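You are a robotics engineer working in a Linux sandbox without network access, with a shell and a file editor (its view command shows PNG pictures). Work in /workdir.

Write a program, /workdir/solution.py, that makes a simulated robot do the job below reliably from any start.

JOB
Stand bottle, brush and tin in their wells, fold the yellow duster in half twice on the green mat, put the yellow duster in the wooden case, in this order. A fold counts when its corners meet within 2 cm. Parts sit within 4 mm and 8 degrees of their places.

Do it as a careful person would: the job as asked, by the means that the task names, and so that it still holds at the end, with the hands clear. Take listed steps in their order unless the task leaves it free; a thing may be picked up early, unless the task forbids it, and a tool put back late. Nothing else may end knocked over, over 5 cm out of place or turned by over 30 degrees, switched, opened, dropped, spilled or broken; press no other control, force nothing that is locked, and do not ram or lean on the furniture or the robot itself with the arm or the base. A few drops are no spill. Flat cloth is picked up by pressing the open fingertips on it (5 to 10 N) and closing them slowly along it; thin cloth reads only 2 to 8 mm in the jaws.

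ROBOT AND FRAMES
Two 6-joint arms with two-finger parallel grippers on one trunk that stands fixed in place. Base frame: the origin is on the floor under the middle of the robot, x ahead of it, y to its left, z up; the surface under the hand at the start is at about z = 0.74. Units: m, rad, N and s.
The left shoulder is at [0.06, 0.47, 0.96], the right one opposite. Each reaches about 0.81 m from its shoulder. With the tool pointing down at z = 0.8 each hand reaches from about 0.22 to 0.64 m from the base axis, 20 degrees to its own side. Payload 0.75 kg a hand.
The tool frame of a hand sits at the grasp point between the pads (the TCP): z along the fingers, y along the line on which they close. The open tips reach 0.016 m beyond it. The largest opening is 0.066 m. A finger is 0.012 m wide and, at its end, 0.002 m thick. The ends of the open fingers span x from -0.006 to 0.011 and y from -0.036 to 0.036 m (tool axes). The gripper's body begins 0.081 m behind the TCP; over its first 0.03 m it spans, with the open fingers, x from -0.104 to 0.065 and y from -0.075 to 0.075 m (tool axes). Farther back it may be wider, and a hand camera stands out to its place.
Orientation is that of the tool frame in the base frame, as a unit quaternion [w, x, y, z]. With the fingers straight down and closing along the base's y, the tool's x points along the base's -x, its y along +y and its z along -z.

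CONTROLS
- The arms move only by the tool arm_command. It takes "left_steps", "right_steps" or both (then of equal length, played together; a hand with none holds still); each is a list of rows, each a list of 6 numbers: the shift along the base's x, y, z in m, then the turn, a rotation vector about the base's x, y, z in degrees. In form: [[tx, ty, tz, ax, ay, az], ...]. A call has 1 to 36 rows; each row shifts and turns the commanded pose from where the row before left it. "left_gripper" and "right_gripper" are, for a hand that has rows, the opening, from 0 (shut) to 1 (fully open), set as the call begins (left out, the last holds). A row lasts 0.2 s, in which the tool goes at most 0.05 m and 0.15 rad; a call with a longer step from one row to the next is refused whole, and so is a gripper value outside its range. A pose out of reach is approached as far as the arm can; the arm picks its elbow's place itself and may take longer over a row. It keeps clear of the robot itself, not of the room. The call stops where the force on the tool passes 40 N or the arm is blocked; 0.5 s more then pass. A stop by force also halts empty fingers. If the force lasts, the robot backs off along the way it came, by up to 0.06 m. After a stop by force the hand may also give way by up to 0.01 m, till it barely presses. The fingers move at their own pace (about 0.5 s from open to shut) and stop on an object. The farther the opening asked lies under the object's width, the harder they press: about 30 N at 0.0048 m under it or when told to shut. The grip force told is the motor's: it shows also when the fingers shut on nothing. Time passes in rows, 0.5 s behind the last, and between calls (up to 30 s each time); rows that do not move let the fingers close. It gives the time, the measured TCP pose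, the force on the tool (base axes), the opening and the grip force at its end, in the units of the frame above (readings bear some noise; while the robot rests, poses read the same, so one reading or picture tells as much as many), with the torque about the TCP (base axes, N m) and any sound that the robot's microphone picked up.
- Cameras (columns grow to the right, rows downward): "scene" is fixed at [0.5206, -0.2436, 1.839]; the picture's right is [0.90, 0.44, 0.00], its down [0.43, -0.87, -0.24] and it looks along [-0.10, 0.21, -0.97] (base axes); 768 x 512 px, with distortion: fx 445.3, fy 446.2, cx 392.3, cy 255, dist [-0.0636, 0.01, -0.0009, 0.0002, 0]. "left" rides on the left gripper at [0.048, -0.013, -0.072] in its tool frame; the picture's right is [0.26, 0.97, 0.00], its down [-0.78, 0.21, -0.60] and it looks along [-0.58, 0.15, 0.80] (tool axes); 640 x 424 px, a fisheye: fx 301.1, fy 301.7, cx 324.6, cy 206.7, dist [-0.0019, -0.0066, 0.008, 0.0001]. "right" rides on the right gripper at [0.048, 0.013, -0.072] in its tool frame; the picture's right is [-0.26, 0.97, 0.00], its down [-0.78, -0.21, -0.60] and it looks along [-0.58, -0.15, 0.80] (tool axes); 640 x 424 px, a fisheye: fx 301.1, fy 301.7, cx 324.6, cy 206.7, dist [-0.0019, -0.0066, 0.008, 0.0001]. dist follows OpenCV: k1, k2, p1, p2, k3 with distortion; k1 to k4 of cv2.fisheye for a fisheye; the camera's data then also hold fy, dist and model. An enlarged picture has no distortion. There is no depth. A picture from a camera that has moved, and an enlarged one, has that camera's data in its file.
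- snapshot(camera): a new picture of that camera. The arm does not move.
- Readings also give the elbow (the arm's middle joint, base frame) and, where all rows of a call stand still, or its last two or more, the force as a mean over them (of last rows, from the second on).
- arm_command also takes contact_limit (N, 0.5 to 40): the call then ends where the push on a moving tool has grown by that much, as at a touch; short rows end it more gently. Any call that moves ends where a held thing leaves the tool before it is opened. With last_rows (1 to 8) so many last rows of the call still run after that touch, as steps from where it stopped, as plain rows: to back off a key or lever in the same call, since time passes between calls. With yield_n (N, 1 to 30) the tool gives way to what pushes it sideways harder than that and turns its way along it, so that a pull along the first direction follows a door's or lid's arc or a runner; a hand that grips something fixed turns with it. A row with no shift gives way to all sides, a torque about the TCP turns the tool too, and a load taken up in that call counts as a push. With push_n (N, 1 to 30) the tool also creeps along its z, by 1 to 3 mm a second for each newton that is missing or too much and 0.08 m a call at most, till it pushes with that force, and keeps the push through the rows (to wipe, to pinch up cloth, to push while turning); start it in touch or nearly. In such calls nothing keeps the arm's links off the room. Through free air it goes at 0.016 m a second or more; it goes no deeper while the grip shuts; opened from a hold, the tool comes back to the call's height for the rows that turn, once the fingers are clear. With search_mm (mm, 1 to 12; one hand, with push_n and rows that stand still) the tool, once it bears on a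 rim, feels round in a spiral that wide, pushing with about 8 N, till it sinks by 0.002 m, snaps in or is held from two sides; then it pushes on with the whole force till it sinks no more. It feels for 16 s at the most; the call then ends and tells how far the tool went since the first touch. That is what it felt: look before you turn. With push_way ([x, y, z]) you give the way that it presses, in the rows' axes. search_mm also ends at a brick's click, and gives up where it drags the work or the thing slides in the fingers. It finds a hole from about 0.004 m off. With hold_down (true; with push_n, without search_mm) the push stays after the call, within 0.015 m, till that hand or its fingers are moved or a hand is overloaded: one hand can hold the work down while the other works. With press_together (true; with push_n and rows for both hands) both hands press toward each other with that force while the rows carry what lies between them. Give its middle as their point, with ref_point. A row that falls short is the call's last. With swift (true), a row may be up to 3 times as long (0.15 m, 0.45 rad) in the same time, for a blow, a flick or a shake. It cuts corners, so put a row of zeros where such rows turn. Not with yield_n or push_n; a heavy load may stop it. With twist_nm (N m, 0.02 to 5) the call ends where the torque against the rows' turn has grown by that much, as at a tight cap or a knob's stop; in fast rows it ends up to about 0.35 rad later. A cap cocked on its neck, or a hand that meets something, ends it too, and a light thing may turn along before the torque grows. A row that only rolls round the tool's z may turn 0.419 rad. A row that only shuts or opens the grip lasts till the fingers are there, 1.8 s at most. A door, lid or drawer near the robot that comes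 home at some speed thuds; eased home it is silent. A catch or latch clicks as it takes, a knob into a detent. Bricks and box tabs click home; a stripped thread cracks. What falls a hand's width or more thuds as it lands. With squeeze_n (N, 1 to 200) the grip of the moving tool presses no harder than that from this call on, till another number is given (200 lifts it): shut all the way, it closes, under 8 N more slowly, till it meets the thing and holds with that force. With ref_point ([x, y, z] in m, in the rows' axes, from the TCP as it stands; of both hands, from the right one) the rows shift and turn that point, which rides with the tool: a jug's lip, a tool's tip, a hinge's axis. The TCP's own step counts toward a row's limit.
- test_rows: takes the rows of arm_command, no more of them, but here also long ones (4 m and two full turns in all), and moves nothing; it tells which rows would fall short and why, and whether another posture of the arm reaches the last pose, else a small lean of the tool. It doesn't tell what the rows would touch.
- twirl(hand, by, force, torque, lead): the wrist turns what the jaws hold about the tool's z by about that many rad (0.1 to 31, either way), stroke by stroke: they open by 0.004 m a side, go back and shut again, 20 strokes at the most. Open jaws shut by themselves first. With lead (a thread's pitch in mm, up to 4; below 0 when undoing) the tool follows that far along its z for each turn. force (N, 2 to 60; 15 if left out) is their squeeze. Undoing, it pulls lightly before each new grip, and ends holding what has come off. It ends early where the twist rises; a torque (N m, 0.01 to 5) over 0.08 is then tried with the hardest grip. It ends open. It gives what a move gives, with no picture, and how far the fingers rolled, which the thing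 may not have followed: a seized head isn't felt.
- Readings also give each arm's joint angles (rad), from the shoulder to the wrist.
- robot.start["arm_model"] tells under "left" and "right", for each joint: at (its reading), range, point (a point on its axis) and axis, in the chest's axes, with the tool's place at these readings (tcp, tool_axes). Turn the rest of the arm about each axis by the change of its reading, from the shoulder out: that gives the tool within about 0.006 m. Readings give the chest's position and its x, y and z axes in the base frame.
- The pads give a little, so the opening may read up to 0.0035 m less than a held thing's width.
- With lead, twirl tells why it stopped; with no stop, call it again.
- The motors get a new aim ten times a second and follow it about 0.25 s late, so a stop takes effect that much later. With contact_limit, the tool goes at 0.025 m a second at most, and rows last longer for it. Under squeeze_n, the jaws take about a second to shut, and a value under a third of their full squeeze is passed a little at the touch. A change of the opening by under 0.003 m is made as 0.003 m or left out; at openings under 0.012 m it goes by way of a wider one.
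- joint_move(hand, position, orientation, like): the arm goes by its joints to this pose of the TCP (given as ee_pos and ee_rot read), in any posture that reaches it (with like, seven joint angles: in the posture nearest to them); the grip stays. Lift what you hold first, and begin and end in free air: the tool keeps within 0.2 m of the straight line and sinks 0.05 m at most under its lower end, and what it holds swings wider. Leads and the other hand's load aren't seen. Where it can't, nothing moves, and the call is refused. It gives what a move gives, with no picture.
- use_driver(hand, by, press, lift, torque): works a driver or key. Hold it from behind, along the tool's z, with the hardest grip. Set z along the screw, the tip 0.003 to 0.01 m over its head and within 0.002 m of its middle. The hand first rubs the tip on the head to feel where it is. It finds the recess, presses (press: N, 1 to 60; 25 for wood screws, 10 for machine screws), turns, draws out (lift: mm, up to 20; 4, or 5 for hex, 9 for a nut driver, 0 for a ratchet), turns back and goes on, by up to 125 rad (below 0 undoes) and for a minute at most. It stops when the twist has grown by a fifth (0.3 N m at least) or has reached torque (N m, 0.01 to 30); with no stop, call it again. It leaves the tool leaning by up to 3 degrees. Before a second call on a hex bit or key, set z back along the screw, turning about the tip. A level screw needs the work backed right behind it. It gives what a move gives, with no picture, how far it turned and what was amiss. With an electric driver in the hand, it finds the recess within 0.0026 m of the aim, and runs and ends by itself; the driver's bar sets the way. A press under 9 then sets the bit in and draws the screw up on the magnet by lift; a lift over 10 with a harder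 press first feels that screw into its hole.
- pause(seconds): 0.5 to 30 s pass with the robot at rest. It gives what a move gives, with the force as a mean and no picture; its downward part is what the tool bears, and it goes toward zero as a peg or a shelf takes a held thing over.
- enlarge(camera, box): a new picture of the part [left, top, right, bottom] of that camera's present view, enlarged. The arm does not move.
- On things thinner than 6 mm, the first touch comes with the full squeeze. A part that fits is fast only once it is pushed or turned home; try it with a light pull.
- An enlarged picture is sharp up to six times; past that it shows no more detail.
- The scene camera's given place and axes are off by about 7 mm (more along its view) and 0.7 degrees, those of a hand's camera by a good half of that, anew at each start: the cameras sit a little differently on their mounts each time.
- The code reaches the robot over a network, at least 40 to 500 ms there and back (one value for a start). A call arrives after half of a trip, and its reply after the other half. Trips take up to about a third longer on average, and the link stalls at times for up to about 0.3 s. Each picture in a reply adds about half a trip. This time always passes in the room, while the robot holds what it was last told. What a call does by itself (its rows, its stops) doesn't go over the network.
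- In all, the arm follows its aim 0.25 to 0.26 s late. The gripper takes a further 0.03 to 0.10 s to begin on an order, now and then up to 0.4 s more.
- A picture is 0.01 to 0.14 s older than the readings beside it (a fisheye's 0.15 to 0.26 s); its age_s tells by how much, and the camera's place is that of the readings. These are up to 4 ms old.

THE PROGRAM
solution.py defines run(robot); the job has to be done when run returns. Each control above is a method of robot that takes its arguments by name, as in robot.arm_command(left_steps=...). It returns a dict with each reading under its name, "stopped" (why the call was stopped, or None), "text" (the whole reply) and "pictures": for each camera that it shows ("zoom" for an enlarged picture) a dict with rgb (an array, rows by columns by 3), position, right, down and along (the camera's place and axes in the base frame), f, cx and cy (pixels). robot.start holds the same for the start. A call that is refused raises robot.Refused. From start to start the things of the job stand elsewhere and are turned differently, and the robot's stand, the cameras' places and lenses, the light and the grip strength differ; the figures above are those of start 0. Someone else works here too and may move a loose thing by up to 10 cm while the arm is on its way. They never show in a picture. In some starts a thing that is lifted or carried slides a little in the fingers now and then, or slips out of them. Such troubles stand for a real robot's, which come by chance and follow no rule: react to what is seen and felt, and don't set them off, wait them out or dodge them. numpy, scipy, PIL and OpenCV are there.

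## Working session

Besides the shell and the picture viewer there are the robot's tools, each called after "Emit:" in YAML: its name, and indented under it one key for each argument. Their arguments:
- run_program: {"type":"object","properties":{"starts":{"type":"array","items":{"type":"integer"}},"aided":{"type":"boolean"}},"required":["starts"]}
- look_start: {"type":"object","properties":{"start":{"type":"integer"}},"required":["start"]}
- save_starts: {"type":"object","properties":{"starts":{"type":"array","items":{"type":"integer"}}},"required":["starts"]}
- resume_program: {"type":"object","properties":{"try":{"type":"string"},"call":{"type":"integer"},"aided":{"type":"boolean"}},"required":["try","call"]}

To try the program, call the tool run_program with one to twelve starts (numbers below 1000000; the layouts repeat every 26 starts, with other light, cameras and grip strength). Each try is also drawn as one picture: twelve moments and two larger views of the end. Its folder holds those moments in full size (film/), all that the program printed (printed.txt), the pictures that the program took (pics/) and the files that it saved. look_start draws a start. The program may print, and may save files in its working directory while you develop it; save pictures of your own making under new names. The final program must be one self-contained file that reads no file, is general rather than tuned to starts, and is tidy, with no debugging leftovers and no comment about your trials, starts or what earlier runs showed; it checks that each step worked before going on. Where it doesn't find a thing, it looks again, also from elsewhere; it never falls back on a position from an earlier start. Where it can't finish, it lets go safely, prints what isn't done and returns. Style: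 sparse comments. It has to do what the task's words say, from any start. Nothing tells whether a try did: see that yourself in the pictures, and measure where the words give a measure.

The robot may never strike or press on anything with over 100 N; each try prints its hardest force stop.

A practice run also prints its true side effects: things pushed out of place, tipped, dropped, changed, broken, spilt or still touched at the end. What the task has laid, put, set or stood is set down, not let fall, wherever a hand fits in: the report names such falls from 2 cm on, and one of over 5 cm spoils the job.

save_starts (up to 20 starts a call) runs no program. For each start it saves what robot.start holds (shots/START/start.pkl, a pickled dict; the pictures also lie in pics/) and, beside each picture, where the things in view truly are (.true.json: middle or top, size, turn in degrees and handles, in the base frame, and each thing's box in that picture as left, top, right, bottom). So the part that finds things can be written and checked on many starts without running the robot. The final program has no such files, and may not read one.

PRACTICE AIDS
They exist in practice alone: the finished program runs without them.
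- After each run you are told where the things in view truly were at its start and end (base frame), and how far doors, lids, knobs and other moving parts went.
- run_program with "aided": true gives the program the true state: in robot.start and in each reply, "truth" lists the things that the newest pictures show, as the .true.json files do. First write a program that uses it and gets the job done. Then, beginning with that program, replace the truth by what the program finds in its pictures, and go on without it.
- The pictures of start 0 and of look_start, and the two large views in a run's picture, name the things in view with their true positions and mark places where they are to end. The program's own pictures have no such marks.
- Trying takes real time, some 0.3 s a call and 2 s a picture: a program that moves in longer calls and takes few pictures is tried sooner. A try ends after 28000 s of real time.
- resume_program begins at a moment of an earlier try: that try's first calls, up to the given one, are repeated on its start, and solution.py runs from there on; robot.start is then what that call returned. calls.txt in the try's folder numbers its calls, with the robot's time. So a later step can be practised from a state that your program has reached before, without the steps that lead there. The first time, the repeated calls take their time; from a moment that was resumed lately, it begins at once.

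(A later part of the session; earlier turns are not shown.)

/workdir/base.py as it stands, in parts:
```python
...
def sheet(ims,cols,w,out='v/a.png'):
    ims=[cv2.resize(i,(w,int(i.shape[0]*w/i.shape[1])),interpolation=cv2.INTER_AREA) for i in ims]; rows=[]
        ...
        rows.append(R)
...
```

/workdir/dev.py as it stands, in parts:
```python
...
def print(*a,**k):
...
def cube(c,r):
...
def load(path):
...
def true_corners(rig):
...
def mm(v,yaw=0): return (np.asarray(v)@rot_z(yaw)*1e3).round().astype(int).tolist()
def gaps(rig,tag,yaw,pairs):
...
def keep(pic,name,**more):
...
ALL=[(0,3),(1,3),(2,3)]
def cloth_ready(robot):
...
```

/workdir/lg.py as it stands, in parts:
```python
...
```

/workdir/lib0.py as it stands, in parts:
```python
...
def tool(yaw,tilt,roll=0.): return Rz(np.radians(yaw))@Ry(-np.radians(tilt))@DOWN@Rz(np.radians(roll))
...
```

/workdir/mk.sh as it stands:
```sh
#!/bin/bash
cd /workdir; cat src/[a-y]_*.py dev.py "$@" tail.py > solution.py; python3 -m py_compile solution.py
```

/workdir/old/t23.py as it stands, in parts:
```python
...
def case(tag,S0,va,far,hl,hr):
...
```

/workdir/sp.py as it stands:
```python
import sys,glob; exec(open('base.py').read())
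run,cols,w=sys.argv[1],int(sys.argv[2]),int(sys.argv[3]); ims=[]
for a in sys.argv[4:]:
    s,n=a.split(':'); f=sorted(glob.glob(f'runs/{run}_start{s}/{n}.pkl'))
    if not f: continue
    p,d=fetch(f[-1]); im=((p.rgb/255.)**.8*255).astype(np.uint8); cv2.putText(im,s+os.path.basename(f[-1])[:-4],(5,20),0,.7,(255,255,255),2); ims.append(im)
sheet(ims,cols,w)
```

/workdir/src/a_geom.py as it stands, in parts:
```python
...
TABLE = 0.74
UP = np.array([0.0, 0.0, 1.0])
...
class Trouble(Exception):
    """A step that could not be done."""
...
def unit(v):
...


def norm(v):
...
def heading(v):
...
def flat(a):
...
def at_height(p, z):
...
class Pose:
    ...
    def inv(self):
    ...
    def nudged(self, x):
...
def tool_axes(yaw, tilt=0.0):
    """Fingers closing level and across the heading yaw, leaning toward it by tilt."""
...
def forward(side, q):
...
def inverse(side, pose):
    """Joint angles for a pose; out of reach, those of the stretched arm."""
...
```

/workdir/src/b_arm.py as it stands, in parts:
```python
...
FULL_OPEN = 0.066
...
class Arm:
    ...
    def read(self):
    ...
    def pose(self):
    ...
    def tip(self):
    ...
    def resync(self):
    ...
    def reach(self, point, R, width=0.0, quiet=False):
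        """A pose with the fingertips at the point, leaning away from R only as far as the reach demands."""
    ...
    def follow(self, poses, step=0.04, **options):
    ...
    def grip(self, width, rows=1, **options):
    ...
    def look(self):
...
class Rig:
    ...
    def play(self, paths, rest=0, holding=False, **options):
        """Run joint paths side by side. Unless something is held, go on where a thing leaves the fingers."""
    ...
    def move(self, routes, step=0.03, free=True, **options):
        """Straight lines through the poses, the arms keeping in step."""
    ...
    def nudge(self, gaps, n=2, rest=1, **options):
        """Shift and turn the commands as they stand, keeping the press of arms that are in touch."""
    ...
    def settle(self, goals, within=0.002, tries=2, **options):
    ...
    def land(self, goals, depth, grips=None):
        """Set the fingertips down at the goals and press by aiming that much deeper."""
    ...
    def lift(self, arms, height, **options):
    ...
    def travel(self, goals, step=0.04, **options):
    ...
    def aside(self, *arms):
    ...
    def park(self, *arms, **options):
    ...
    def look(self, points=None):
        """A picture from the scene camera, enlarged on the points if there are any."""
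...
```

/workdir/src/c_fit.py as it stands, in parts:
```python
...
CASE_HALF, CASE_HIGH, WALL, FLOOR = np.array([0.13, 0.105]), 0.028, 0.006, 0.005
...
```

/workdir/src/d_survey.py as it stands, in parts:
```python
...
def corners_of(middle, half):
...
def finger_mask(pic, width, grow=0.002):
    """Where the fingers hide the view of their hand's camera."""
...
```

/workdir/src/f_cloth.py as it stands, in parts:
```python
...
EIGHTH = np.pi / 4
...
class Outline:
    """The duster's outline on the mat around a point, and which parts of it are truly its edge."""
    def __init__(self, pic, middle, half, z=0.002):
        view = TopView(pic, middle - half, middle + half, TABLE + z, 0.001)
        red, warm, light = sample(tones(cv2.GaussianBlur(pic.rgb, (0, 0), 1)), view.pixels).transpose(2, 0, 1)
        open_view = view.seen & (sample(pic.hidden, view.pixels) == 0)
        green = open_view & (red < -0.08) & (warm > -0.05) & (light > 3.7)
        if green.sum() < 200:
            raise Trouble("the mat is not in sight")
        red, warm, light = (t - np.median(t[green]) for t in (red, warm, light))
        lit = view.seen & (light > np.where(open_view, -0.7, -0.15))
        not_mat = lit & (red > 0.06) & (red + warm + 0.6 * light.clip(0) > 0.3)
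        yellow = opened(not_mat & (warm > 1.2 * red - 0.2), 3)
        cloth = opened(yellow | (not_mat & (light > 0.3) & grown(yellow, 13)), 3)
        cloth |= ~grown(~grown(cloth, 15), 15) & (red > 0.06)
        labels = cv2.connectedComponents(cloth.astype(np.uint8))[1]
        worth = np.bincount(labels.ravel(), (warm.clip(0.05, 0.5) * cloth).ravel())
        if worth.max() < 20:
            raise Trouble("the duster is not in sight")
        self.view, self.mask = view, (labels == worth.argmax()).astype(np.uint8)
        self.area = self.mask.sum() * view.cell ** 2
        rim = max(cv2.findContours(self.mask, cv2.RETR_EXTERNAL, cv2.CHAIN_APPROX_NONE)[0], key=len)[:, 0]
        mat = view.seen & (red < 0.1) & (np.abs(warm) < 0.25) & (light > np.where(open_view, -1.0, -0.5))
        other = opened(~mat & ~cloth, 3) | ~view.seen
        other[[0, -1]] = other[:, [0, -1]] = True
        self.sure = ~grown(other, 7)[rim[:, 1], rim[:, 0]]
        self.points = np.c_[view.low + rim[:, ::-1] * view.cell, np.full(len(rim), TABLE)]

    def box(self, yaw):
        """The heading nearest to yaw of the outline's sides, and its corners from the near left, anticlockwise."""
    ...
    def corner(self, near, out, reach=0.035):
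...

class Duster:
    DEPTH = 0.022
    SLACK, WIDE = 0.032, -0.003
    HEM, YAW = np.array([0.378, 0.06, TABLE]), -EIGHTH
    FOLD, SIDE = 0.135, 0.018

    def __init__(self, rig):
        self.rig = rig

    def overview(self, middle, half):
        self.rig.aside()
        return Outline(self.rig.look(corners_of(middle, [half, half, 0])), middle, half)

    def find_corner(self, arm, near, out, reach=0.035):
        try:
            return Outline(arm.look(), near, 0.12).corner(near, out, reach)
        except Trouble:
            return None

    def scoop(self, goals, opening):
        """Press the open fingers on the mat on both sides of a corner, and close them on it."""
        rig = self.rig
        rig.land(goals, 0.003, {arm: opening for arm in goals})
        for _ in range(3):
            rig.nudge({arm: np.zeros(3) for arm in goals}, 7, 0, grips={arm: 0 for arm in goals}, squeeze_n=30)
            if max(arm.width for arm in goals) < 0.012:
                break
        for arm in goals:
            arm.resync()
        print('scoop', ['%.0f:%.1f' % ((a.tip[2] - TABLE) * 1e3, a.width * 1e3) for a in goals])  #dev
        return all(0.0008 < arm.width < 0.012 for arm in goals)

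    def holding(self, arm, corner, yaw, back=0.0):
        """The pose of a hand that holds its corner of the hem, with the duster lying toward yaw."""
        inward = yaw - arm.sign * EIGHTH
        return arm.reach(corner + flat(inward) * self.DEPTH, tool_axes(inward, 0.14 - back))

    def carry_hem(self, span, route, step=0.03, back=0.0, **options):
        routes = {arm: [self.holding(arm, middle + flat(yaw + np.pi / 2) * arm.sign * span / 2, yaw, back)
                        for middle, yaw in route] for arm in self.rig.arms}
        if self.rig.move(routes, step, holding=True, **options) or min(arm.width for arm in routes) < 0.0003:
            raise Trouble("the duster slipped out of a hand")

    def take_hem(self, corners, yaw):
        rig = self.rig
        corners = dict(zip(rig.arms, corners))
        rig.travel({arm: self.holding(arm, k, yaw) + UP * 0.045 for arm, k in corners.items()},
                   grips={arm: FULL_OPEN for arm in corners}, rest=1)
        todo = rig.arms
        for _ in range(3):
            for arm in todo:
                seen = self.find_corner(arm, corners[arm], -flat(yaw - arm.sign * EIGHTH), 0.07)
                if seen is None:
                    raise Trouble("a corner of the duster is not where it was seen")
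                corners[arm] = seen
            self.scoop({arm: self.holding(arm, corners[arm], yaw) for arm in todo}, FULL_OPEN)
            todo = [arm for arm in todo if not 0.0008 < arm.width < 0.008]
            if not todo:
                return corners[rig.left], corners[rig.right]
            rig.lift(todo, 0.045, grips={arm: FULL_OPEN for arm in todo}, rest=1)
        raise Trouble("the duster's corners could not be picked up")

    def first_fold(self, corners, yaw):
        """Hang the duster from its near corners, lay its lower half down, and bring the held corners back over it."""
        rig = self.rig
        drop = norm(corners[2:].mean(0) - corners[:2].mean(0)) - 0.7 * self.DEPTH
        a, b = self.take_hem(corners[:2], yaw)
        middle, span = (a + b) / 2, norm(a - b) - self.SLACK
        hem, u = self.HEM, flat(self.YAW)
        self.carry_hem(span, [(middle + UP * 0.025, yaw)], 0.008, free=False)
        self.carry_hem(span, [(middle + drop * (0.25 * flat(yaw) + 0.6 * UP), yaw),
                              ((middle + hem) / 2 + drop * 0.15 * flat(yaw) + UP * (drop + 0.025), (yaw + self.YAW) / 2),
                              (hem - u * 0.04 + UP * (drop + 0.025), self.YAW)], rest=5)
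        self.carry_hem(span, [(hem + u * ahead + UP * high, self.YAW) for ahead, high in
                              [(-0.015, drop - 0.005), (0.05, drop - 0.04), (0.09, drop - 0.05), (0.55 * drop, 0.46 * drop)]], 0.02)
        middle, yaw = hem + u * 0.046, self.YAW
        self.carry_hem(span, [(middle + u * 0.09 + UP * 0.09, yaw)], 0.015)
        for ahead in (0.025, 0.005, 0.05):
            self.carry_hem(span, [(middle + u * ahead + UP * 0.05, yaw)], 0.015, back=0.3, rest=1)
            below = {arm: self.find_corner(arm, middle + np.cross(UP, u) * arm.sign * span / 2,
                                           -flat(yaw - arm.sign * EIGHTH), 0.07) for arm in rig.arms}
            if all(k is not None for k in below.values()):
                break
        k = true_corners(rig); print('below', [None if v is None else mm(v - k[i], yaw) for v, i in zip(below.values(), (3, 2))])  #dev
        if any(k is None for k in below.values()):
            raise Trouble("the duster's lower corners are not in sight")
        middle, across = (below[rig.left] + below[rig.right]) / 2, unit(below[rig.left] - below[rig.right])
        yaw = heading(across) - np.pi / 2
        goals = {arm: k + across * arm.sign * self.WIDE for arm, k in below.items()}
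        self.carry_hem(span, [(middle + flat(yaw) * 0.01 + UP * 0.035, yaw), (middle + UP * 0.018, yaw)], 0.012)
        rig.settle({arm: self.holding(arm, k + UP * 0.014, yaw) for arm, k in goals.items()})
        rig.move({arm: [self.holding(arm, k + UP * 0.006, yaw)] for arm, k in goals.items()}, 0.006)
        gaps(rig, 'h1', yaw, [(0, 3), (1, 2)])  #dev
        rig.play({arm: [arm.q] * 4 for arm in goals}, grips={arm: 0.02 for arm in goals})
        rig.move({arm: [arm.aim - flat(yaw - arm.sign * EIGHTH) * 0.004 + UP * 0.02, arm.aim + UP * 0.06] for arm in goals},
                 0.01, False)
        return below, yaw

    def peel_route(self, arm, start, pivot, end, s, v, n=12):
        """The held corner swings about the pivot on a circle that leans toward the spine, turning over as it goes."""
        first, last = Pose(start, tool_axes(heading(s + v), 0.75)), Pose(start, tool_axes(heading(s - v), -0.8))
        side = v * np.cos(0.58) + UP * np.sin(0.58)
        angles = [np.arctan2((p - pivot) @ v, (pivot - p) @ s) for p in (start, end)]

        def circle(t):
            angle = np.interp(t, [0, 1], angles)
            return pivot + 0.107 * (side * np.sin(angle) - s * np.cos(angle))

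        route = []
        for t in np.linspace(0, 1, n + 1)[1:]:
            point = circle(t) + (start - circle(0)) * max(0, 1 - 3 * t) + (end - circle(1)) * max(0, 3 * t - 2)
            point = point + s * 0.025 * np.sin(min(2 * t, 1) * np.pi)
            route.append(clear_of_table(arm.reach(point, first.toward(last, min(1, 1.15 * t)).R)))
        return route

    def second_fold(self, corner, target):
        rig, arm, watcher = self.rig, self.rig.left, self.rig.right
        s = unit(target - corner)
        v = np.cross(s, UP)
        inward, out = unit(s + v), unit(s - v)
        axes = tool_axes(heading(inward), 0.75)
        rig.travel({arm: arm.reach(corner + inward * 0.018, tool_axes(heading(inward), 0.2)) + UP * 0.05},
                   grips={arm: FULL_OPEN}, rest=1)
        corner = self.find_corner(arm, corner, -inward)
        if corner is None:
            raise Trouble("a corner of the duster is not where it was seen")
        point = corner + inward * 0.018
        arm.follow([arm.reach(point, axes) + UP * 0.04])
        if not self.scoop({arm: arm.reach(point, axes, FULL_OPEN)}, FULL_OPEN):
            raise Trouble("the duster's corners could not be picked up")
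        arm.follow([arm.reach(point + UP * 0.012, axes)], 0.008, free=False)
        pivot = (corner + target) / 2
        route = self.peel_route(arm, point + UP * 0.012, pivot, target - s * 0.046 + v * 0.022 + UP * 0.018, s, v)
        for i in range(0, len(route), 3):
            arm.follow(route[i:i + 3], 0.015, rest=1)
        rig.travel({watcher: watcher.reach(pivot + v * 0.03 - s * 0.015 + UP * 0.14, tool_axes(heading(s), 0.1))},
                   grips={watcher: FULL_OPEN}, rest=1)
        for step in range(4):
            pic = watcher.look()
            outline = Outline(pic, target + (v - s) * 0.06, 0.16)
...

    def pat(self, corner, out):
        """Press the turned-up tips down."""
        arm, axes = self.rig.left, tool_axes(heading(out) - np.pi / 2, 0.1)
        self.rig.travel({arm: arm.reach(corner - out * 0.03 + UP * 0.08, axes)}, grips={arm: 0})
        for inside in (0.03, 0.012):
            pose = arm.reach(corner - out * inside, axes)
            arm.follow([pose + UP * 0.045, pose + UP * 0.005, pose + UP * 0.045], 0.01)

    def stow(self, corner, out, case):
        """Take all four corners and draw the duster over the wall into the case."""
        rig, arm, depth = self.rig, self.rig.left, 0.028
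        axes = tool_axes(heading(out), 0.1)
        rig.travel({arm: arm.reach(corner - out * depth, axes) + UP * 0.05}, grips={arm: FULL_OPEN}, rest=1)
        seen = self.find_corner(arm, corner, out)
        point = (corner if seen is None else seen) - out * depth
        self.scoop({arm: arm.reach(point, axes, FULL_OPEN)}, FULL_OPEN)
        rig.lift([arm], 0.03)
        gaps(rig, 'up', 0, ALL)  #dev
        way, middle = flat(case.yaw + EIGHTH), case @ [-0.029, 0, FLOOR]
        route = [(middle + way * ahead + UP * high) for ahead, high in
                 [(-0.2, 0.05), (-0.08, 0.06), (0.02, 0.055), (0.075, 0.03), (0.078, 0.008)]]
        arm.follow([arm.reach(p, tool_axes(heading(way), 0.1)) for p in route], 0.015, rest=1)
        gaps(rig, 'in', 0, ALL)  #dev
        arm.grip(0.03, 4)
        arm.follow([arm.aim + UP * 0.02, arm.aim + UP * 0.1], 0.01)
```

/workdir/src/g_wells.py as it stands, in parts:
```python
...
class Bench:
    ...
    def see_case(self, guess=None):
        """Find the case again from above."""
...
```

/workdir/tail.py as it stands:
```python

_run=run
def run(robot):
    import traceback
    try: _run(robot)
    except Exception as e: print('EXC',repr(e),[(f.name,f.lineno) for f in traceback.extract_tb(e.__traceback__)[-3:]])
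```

View /workdir/v/a.png

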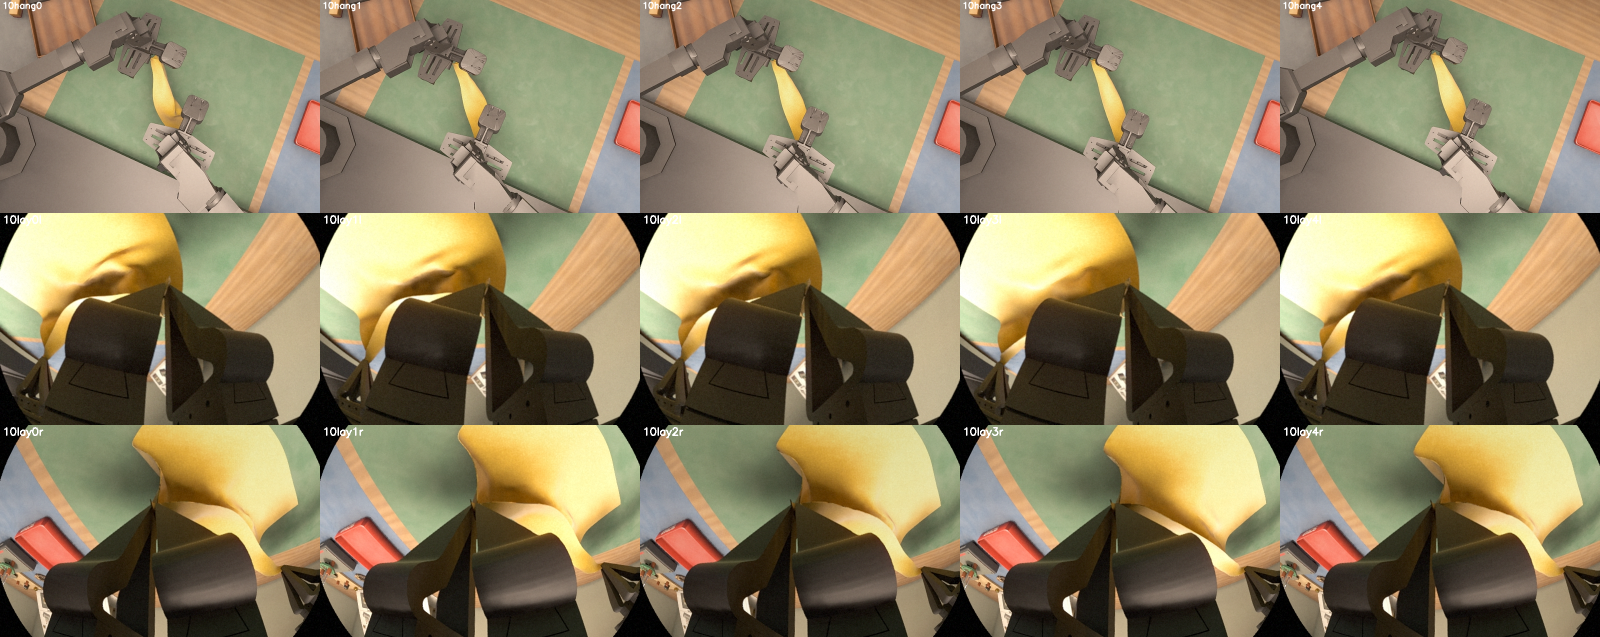

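```bash
cd /workdir && cp src/f_cloth.py old/f_cloth_053.py && python3 - <<'E'
s=open('src/f_cloth.py').read()
i=s.index('class Duster:')
head=s[:i].rstrip('\n')+'''

    def hem(self, out):
        """The outward heading, near out, of the longest straight piece of the edge, and a point on it."""
        points, options = self.points[self.sure], []
        for yaw in out + np.radians(np.arange(-35, 36)):
            ahead = points @ flat(yaw)
            on = ahead > ahead.max(initial=-1) - 0.006
            options.append((on.sum(), yaw, points[on]))
        count, yaw, points = max(options, key=lambda option: option[0])
        return (yaw, points.mean(0)) if count > 60 else None

    def covered(self, point, radius):
        """The share of a disc that the duster covers."""
        return self.mask[norm(self.view.points[..., :2] - point[:2]) < radius].mean()


'''
body='''class Duster:
    DEPTH = 0.022
    SLACK, WIDE = 0.02, -0.003
    HEM, YAW = np.array([0.378, 0.06, TABLE]), -EIGHTH
    FOLD, SIDE = 0.135, 0.018

    def __init__(self, rig):
        self.rig, self.depth = rig, {arm: self.DEPTH for arm in rig.arms}

    def overview(self, middle, half):
        self.rig.aside()
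        return Outline(self.rig.look(corners_of(middle, [half, half, 0])), middle, half)

    def outline(self, arm, near, half=0.12):
        try:
            self.pic = arm.look()  #dev
            return Outline(self.pic, near, half)  #dev
            return Outline(arm.look(), near, half)
        except Trouble:
            return None

    def find_corner(self, arm, near, out, reach=0.035):
        outline = self.outline(arm, near)
        return outline and outline.corner(near, out, reach)

    def scoop(self, goals, press=0.003):
        """Press the open fingers on the mat on both sides of a corner, and close them on it."""
        rig = self.rig
        rig.land(goals, press, {arm: FULL_OPEN for arm in goals})
        for _ in range(3):
            rig.nudge({arm: np.zeros(3) for arm in goals}, 7, 0, grips={arm: 0 for arm in goals}, squeeze_n=30)
            if max(arm.width for arm in goals) < 0.012:
                break
        for arm in goals:
            arm.resync()
        print('scoop', ['%.0f:%.1f' % ((a.tip[2] - TABLE) * 1e3, a.width * 1e3) for a in goals])  #dev

    def holding(self, arm, corner, yaw, back=0.0):
        """The pose of a hand that holds its corner of the hem, with the duster lying toward yaw."""
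        inward = yaw - arm.sign * EIGHTH
        return arm.reach(corner + flat(inward) * self.depth[arm], tool_axes(inward, 0.14 - back))

    def hem_ends(self, middle, yaw, width):
        return {arm: middle + flat(yaw + np.pi / 2) * arm.sign * width / 2 for arm in self.rig.arms}

    def carry_hem(self, route, step=0.03, back=0.0, **options):
        routes = {arm: [self.holding(arm, self.hem_ends(middle, yaw, self.width - self.SLACK)[arm], yaw, back)
                        for middle, yaw in route] for arm in self.rig.arms}
        if self.rig.move(routes, step, holding=True, **options) or min(arm.width for arm in routes) < 0.0003:
            raise Trouble("the duster slipped out of a hand")

    def take_hem(self, corners, yaw):
        rig = self.rig
        corners = dict(zip(rig.arms, corners))
        self.depth = {arm: self.DEPTH for arm in corners}
        rig.travel({arm: self.holding(arm, k, yaw) + UP * 0.045 for arm, k in corners.items()},
                   grips={arm: FULL_OPEN for arm in corners}, rest=1)
        todo = rig.arms
        for _ in range(3):
            for arm in todo:
                seen = self.find_corner(arm, corners[arm], -flat(yaw - arm.sign * EIGHTH), 0.07)
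                if seen is None:
                    keep(self.pic, 'nocorner')  #dev
                    raise Trouble("a corner of the duster is not where it was seen")
                corners[arm] = seen
            self.scoop({arm: self.holding(arm, corners[arm], yaw) for arm in todo})
            todo = [arm for arm in todo if not 0.0005 < arm.width < 0.008]
            if not todo:
                self.depth = {arm: (arm.tip - k) @ flat(yaw - arm.sign * EIGHTH) for arm, k in corners.items()}
                print('at', [mm(a.tip - k, yaw - a.sign * EIGHTH)[:2] for a, k in corners.items()])  #dev
                return corners[rig.left], corners[rig.right]
            rig.lift(todo, 0.045, grips={arm: FULL_OPEN for arm in todo}, rest=1)
        raise Trouble("the duster's corners could not be picked up")

    def lower_corners(self, middle, yaw):
        """The corners of the half that lies on the mat, if it lies smooth."""
        rig = self.rig
        self.carry_hem([(middle + flat(yaw) * 0.05 + UP * 0.07, yaw)], 0.015, back=0.3, rest=1)
        outline = self.outline(rig.right, middle, 0.22)
        line = outline and outline.hem(yaw + np.pi)
        if line:
            yaw = line[0] - np.pi
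            middle = middle + flat(yaw) * ((line[1] - middle) @ flat(yaw))
        for ahead in (0.028, 0.012, 0.045):
            self.carry_hem([(middle + flat(yaw) * ahead + UP * 0.05, yaw)], 0.015, back=0.3, rest=1)
            below = {}
            for arm, near in self.hem_ends(middle, yaw, self.width).items():
                below[arm] = self.find_corner(arm, near, -flat(yaw - arm.sign * EIGHTH), 0.06)
                keep(self.pic, f'below{arm.side[0]}')  #dev
            if all(k is not None for k in below.values()):
                width = norm(below[rig.left] - below[rig.right])
                k = true_corners(rig); self.k0 = k; print('below', round(np.degrees(yaw)), mm(middle - self.HEM, yaw)[0], round((width - self.width) * 1e3), [mm(v - k[i], yaw)[:2] for v, i in zip(below.values(), (3, 2))])  #dev
                return below if abs(width - self.width) < 0.008 else None
        print('below?')  #dev
        return None

    def first_fold(self, corners, yaw):
        """Hang the duster from its near corners, lay its lower half down, and bring the held corners back over it."""
        rig = self.rig
        drop = norm(corners[2:].mean(0) - corners[:2].mean(0)) - 1.5 * self.DEPTH
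        a, b = self.take_hem(corners[:2], yaw)
        middle, self.width = (a + b) / 2, norm(a - b)
        hem, u, hang = self.HEM, flat(self.YAW), UP * (drop + 0.035)
        self.carry_hem([(middle + UP * 0.025, yaw)], 0.008, free=False)
        self.carry_hem([(middle + drop * (0.25 * flat(yaw) + 0.6 * UP), yaw),
                        ((middle + hem) / 2 + drop * 0.15 * flat(yaw) + hang, (yaw + self.YAW) / 2)])
        for _ in range(4):
            self.carry_hem([(hem - u * 0.08 + hang, self.YAW)], rest=5)
            route = [(-0.06, drop + 0.005), (-0.03, drop - 0.012), (0.01, drop - 0.022), (0.09, drop - 0.05),
                     (0.135, 0.11), (0.135, 0.09)]
            self.carry_hem([(hem + u * ahead + UP * high, self.YAW) for ahead, high in route], 0.02)
            below = self.lower_corners(hem + u * 0.04, self.YAW)
            if below:
                break
            self.carry_hem([(hem + u * 0.08 + UP * 0.12, self.YAW), (hem + u * 0.06 + hang, self.YAW)])
        else:
            raise Trouble("the duster would not lie smooth")
        middle, across = (below[rig.left] + below[rig.right]) / 2, unit(below[rig.left] - below[rig.right])
        yaw = heading(across) - np.pi / 2
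        goals = {arm: k + across * arm.sign * self.WIDE for arm, k in below.items()}
        self.carry_hem([(middle + flat(yaw) * 0.01 + UP * 0.035, yaw), (middle + UP * 0.018, yaw)], 0.012)
        rig.settle({arm: self.holding(arm, k + UP * 0.014, yaw) for arm, k in goals.items()})
        rig.move({arm: [self.holding(arm, k + UP * 0.006, yaw)] for arm, k in goals.items()}, 0.006)
        print('off', [mm(a.pose.p - self.holding(a, k + UP * 0.006, yaw).p, yaw) for a, k in goals.items()]); gaps(rig, 'h1', yaw, [(0, 3), (1, 2)])  #dev
        rig.play({arm: [arm.q] * 4 for arm in goals}, grips={arm: 0.02 for arm in goals})
        rig.move({arm: [arm.aim - flat(yaw - arm.sign * EIGHTH) * 0.004 + UP * 0.02, arm.aim + UP * 0.06] for arm in goals},
                 0.01, False)
        gaps(rig, 'e1', yaw, [(0, 3), (1, 2)]); print('moved', [mm((rig.true - self.k0)[i], yaw)[:2] for i in (3, 2)])  #dev
        return below, yaw

'''
j=s.index('    def peel_route')
tail=s[j:]
tail=tail.replace('''        point = corner + inward * 0.018
        arm.follow([arm.reach(point, axes) + UP * 0.04])
        if not self.scoop({arm: arm.reach(point, axes, FULL_OPEN)}, FULL_OPEN):
            raise Trouble("the duster's corners could not be picked up")
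        arm.follow([arm.reach(point + UP * 0.012, axes)], 0.008, free=False)
''','''        keep(self.pic, 'before2', true=true_corners(rig))  #dev
        point = corner + inward * 0.02
        arm.follow([arm.reach(point, axes) + UP * 0.04])
        self.scoop({arm: arm.reach(point, axes, FULL_OPEN)})
        arm.follow([arm.reach(point + UP * 0.012, axes)], 0.008, free=False)
        arm.follow([arm.reach(point + UP * 0.03, axes)], 0.008, rest=1)
        keep(arm.look(), 'up2', true=true_corners(rig), corner=corner); gaps(rig, 'up2', heading(inward), [(1, 2)])  #dev
''')
i=tail.index('    def stow')
tail=tail[:i]+'''    def stow(self, corner, out, case):
        """Take all four corners and draw the duster over the wall into the case."""
        rig, arm, depth = self.rig, self.rig.left, 0.023
        axes = tool_axes(heading(-out))
        rig.travel({arm: arm.reach(corner - out * depth, axes) + UP * 0.05}, grips={arm: FULL_OPEN}, rest=1)
        seen = self.find_corner(arm, corner, out)
        point = (corner if seen is None else seen) - out * depth
        keep(self.pic, 'before3', true=true_corners(rig)); print('deep', [mm(k - rig.true[3], heading(out))[:2] for k in [*rig.true[:3], point]])  #dev
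        self.scoop({arm: arm.reach(point, axes, FULL_OPEN)}, 0.005)
        rig.lift([arm], 0.035, rest=1)
        keep(arm.look(), 'up3', true=true_corners(rig), corner=point + out * depth); gaps(rig, 'up', heading(out), ALL)  #dev
        way, middle = flat(case.yaw + EIGHTH), case @ [-0.04, 0, FLOOR]
        route = [(middle + way * ahead + UP * high) for ahead, high in
                 [(-0.2, 0.05), (-0.08, 0.06), (0.02, 0.055), (0.075, 0.03), (0.078, 0.008)]]
        arm.follow([arm.reach(p, tool_axes(heading(-way))) for p in route], 0.015, rest=1)
        gaps(rig, 'in', heading(way), ALL)  #dev
        arm.grip(0.03, 4)
        arm.follow([arm.aim + UP * 0.02, arm.aim + UP * 0.1], 0.01)
        gaps(rig, 'CASE', heading(way), ALL)  #dev
'''
open('src/f_cloth.py','w').write(head+body+tail)
E
cat > e33.py <<'E'
def run(robot):
    rig,b=cloth_ready(robot); d=Duster(rig); L,R=rig.arms; b.see_case()
    yaw,k=d.overview(np.array([.5,-.17,TABLE]),.33).box(0)
    below,yaw=d.first_fold(k,yaw)
    yaw,k=d.overview((below[L]+below[R])/2+flat(yaw)*.06,.22).box(yaw)
    G,s,v=d.second_fold(k[1],k[0]); m=G+(v-s)*.062; gaps(rig,'e2',heading(s),ALL)
    d.pat(G,unit(s-v)); o=d.overview(m,.11); gaps(rig,'pat',heading(s),ALL); keep(rig.look(cube(m,[.11,.11,0])),'mat',true=rig.true)
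    yaw,k=o.box(heading(s)); rig.where=[.45,.3,TABLE]
    d.stow(k[3],unit(k[3]-k[1]),b.case); rig.park(); keep(rig.look(cube(b.case.p,[.17,.17,0])),'case')
E
./mk.sh e33.py
```

```text
(no output)
```

Emit:
run_program:
  starts: [3]
  aided: true

```text
start 3: the program ran to its end; ended at 254 s after 156 calls; force stops 0; side effects: none; picture: runs/056_start3/film.png
truly, at the start (base frame, m): fluid bottle middle [0.598, 0.371, 0.782], turned 158.0 degrees; record brush middle [0.685, 0.352, 0.759], turned 141.0 degrees; putty tin middle [0.308, 0.308, 0.757], turned 151.0 degrees; yellow duster middle [0.498, -0.175, 0.74], its own corners [[0.372, -0.02, 0.741], [0.362, -0.309, 0.741], [0.615, -0.323, 0.741], [0.625, -0.035, 0.743]], 100% lying open; green mat top [0.435, 0.02, 0.74], turned 90.0 degrees; wooden case top [0.496, 0.16, 0.745], turned -90.0 degrees
truly, at the end (base frame, m): fluid bottle middle [0.644, 0.424, 0.782], turned 14.0 degrees; record brush middle [0.685, 0.352, 0.759], turned 141.0 degrees; putty tin middle [0.244, 0.331, 0.757], turned -135.0 degrees; yellow duster middle [0.454, 0.51, 0.758], its own corners [[0.473, 0.595, 0.759], [0.462, 0.592, 0.768], [0.468, 0.589, 0.77], [0.478, 0.582, 0.746]], 23% lying open; green mat top [0.435, 0.02, 0.74], turned 90.0 degrees; wooden case top [0.472, 0.509, 0.745], turned -47.0 degrees; switch spacer middle [0.475, -0.682, 0.807], turned -90.0 degrees; switch spacer middle [0.475, -0.618, 0.807], turned -90.0 degrees; green wafer middle [0.475, -0.65, 0.795], turned -90.0 degrees; switch spacer middle [0.475, -0.618, 0.783], turned -90.0 degrees; selector base middle [0.475, -0.65, 0.8], turned -90.0 degrees; new wafer middle [0.45, -0.845, 0.765], turned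 -90.0 degrees; wooden case middle [0.493, 0.529, 0.755], turned -47.0 degrees; scrap tray middle [0.49, -0.45, 0.752], turned -90.0 degrees; scale plate middle [0.545, -0.845, 0.764], turned -90.0 degrees; parking board middle [0.55, -0.845, 0.751], turned -90.0 degrees
```

```bash
cd /workdir && python3 lg.py 056 wall,case
```

```text
3 scoop -1:1.7,-0:1.7|at 25,1;25,-2|below?|below?|below?|below -53 16 -2 2,5;-1,3|off 2,1,-1;-1,-1,0|h1 12,-9,15;9,11,13|e1 8,0,8;6,9,7|moved 0,0;0,0|scoop -0:2.3|up2 6,1,2|G True 6,3 4,3|servo 1 1 -23,-21,15|held 4,3,2;-17,-13,25;-17,-13,31 max 27/39|e2 4,3,2;-4,-2,19;-10,-5,24 max 16/27|pat 4,3,2;-3,4,15;-8,-1,13 max 13/17|deep 5,0;0,5;-7,5;-14,-6|scoop 0:2.6|up 6,0,2;0,1,19;-3,0,24 max 9/24|in 6,-1,2;0,1,19;-2,0,24 max 8/24|CASE 13,6,13;9,16,22;7,10,24 max 19/29
```

```bash
cd /workdir && python3 sp.py 056 3 520 3:before2 3:up2 3:mat 3:before3 3:up3 3:case; cp v/a.png v/b.png; python3 -c "
exec(open('base.py').read())
ims=[]
fs=sorted(glob.glob('runs/056_start3/pics/*.png'))
i=[k for k,f in enumerate(fs) if 'right' in f]
for f in fs[i[1]:i[1]+15]:
    im=cv2.imread(f)[...,::-1].copy(); cv2.putText(im,os.path.basename(f),(5,25),0,.8,(255,255,255),2); ims.append(im)
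sheet(ims,5,320)"
```

```text
(no output)
```

View /workdir/v/b.png

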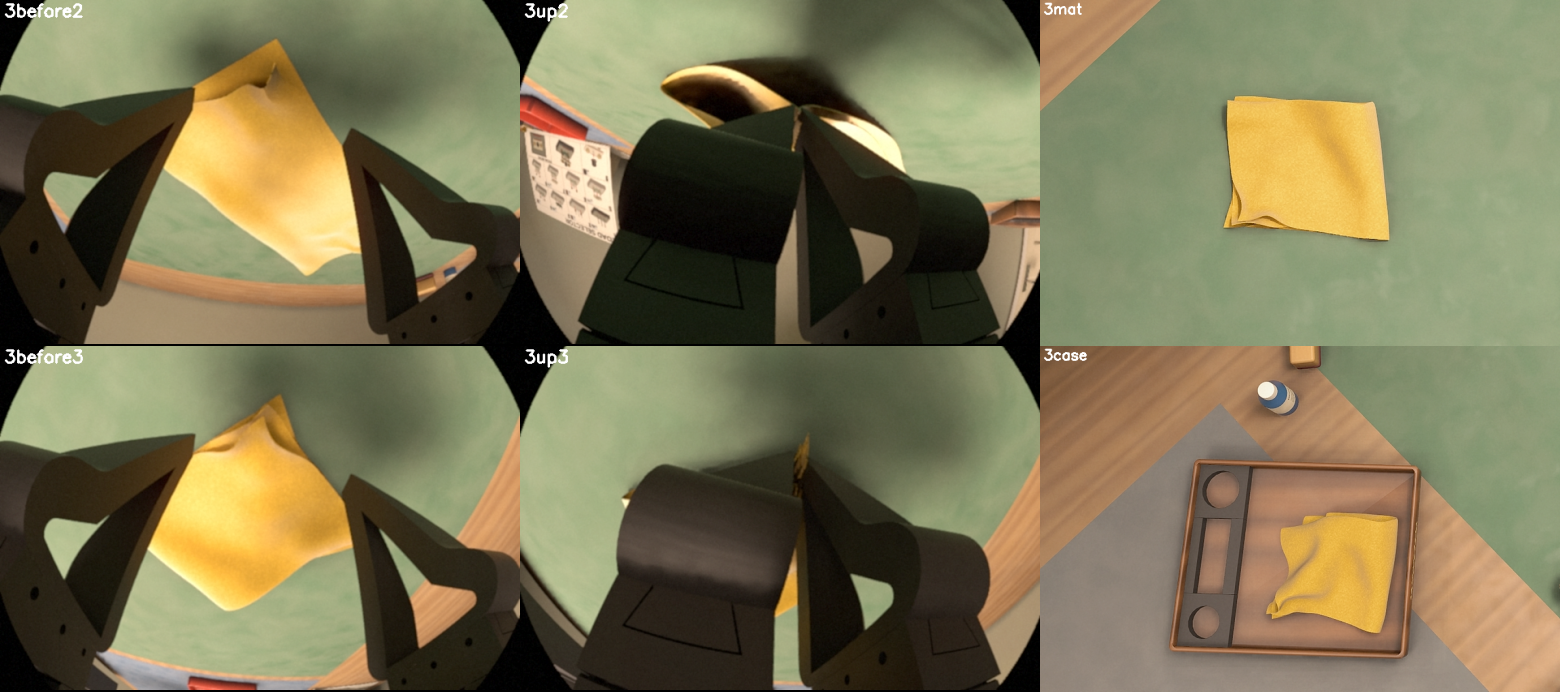

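View /workdir/v/a.png

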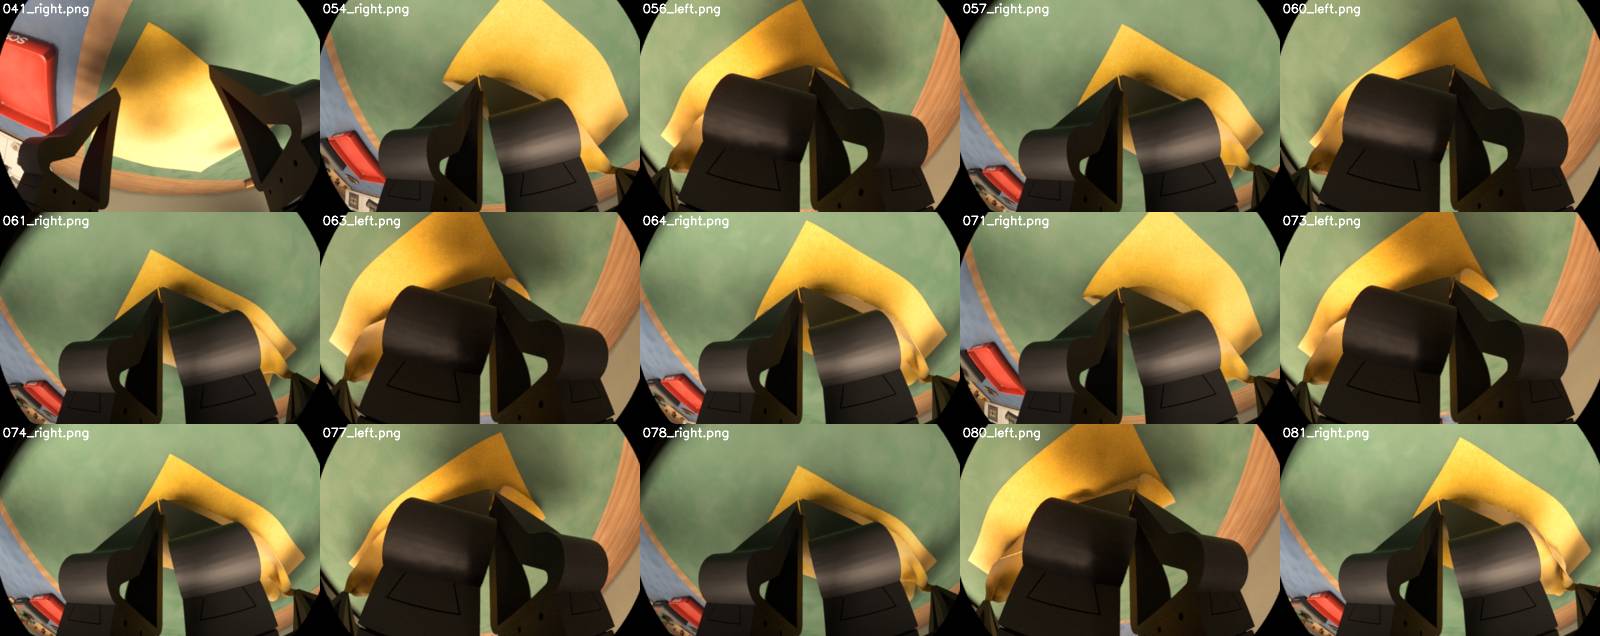

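```bash
cd /workdir && cat > t17.py <<'E'
exec(open('base.py').read())
d=pickle.load(open('cache/3.pkl','rb'))
def handpic(f,side,cache,width=.002):
    p=load(f); o,m,mp,mR=cache['arms'][side=='right']; mount=Pose(mp,mR)
    p.q=inverse(side,p.told@mount.inv()); p.tool=forward(side,p.q+o); p.pose=p.tool@mount.nudged(m); p.hidden=finger_mask(p,width); return p
def show(o):
    im=o.view.rgb.copy(); ij=((o.points[:,:2]-o.view.low)/o.view.cell).round().astype(int)
    im[ij[:,0],ij[:,1]]=np.where(o.sure[:,None],[0,0,255],[255,0,0]); return cv2.resize(im,None,fx=2,fy=2,interpolation=0)
if __name__=='__main__':
  ims=[]
  for n in ['054_right','057_right','060_left','061_right','064_right','077_left','078_right','081_right']:
    p=handpic('runs/056_start3/pics/'+n,n[4:],d); o=Outline(p,at_height(p.tool.p,TABLE),.12 if n!='054_right' else .22); ims.append(show(o))
  sheet(ims,4,400)
E
python3 t17.py
```

```text
(no output)
```

View /workdir/v/a.png

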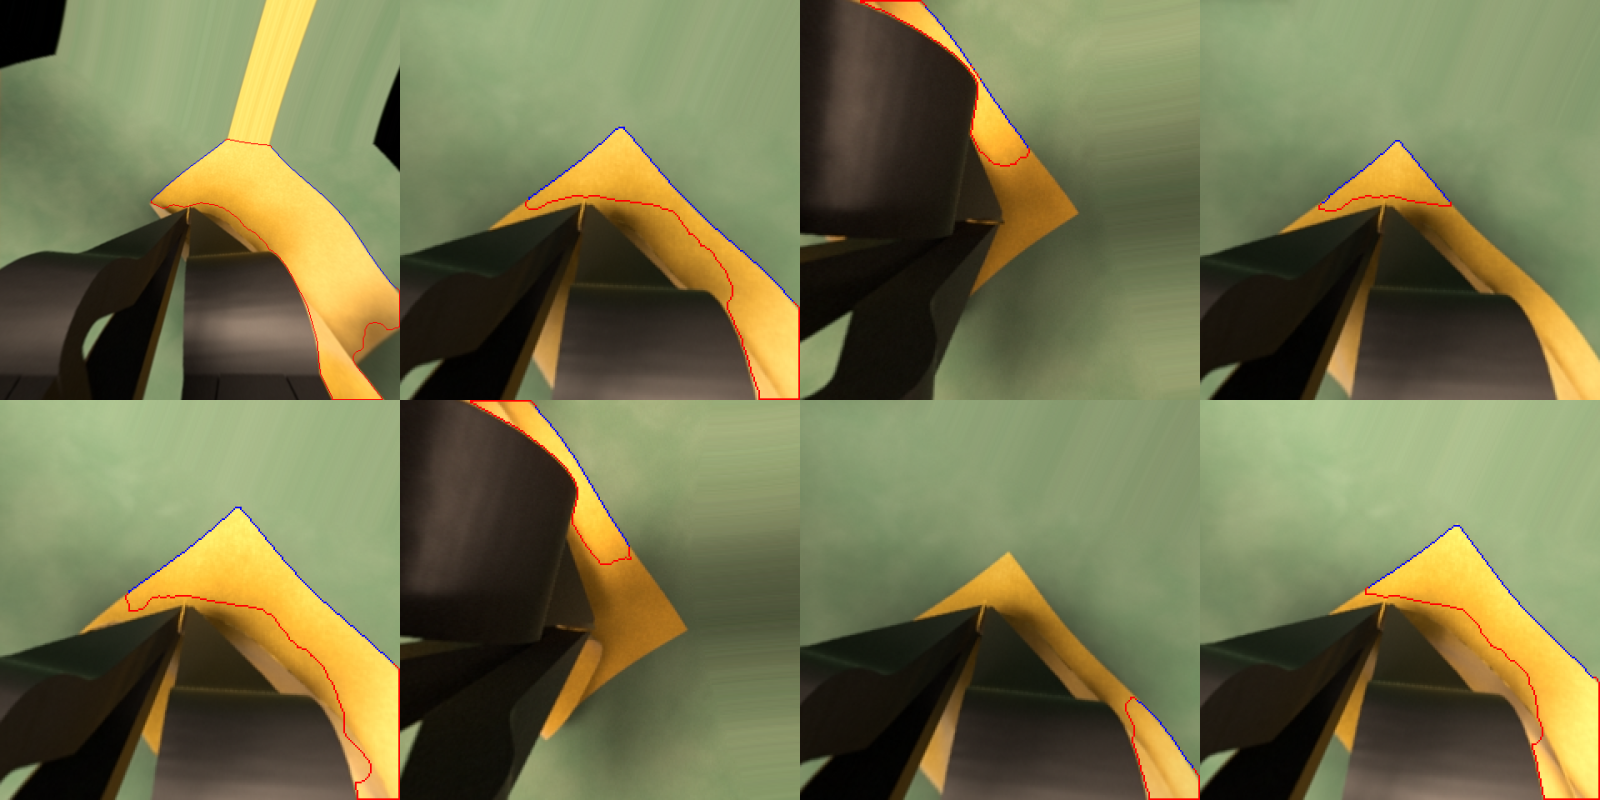

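```bash
cd /workdir && python3 - <<'E'
s=open('src/f_cloth.py').read()
s=s.replace("lit = view.seen & (light > np.where(open_view, -0.7, -0.15))","lit = view.seen & (light + (2 * red + warm) / 3 > np.where(open_view, -0.6, 0.1))")
open('src/f_cloth.py','w').write(s)
E
cat > t18.py <<'E'
__name__='x'; exec(open('t17.py').read())
ims=[]
for r,s,ns in [('056',3,['060_left','077_left','078_right']),('053',10,['187_left','199_left','202_left','203_right']),('053',2,['211_left','212_right','226_left']),('053',22,['182_right','206_left'])]:
  d=pickle.load(open(f'cache/{s}.pkl','rb'))
  for n in ns:
    p=handpic(f'runs/{r}_start{s}/pics/'+n,n[4:],d,.066 if n[:3] in('187','226','182','206') else .002); o=Outline(p,at_height(p.tool.p,TABLE),.12); ims.append(show(o))
sheet(ims,4,330)
E
python3 t18.py
```

```text
(no output)
```

View /workdir/v/a.png

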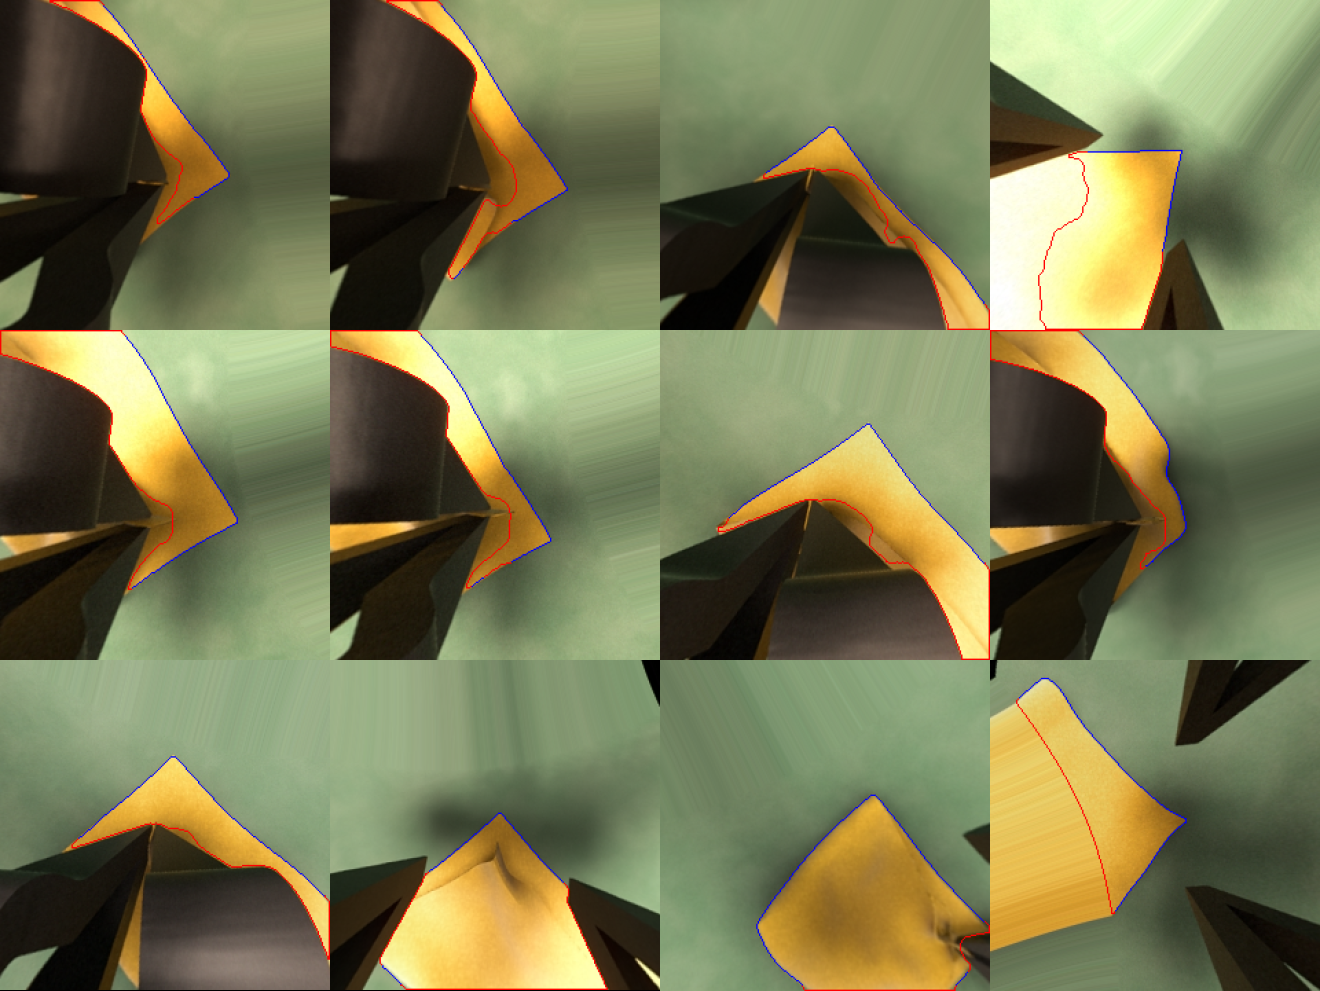

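```bash
cd /workdir && python3 - <<'E'
s=open('src/f_cloth.py').read()
i=s.index('    def pat'); j=s.index('    def stow')
s=s[:i]+'''    def pat(self, corner, out):
        """Press the turned-up tips down."""
        arm, axes = self.rig.left, tool_axes(heading(out) - np.pi / 2)
        self.rig.travel({arm: arm.reach(corner - out * 0.05 + UP * 0.07, axes)}, grips={arm: 0})
        if self.V % 2:  #dev
            arm.follow([arm.reach(corner - out * 0.06 + UP * 0.035, axes), arm.reach(corner - out * 0.05 + UP * 0.007, axes)], 0.008)  #dev
            arm.follow([arm.reach(corner - out * 0.035 + UP * 0.005, axes), arm.reach(corner - out * 0.008 + UP * 0.004, axes)], 0.004, rest=1)  #dev
            print('z', mm(arm.tip - corner)[2]); arm.follow([arm.aim + UP * 0.04], 0.01); return  #dev
        for inside in (0.04, 0.025, 0.01):
            pose = arm.reach(corner - out * inside, axes)
            arm.follow([pose + UP * 0.035, pose + UP * 0.001, pose + UP * 0.035], 0.008)

'''+s[j:]
s=s.replace('''        gaps(rig, 'CASE', heading(way), ALL)  #dev
''','''        gaps(rig, 'free', heading(way), ALL)  #dev
        self.pat(at_height(route[-1] + way * depth, TABLE + FLOOR), way)
        gaps(rig, 'CASE', heading(way), ALL)  #dev
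''')
s=s.replace("arm.follow([arm.aim + UP * 0.02, arm.aim + UP * 0.1], 0.01)","arm.follow([arm.aim + UP * 0.02, arm.aim + UP * 0.07], 0.01)")
open('src/f_cloth.py','w').write(s)
E
sed -i 's/L,R=rig.arms; b.see_case()/L,R=rig.arms; b.see_case(); d.V=[2,3,10,22,0,14,8,13,16,18,5,7].index(START)/' e33.py; ./mk.sh e33.py
```

```text
(no output)
```

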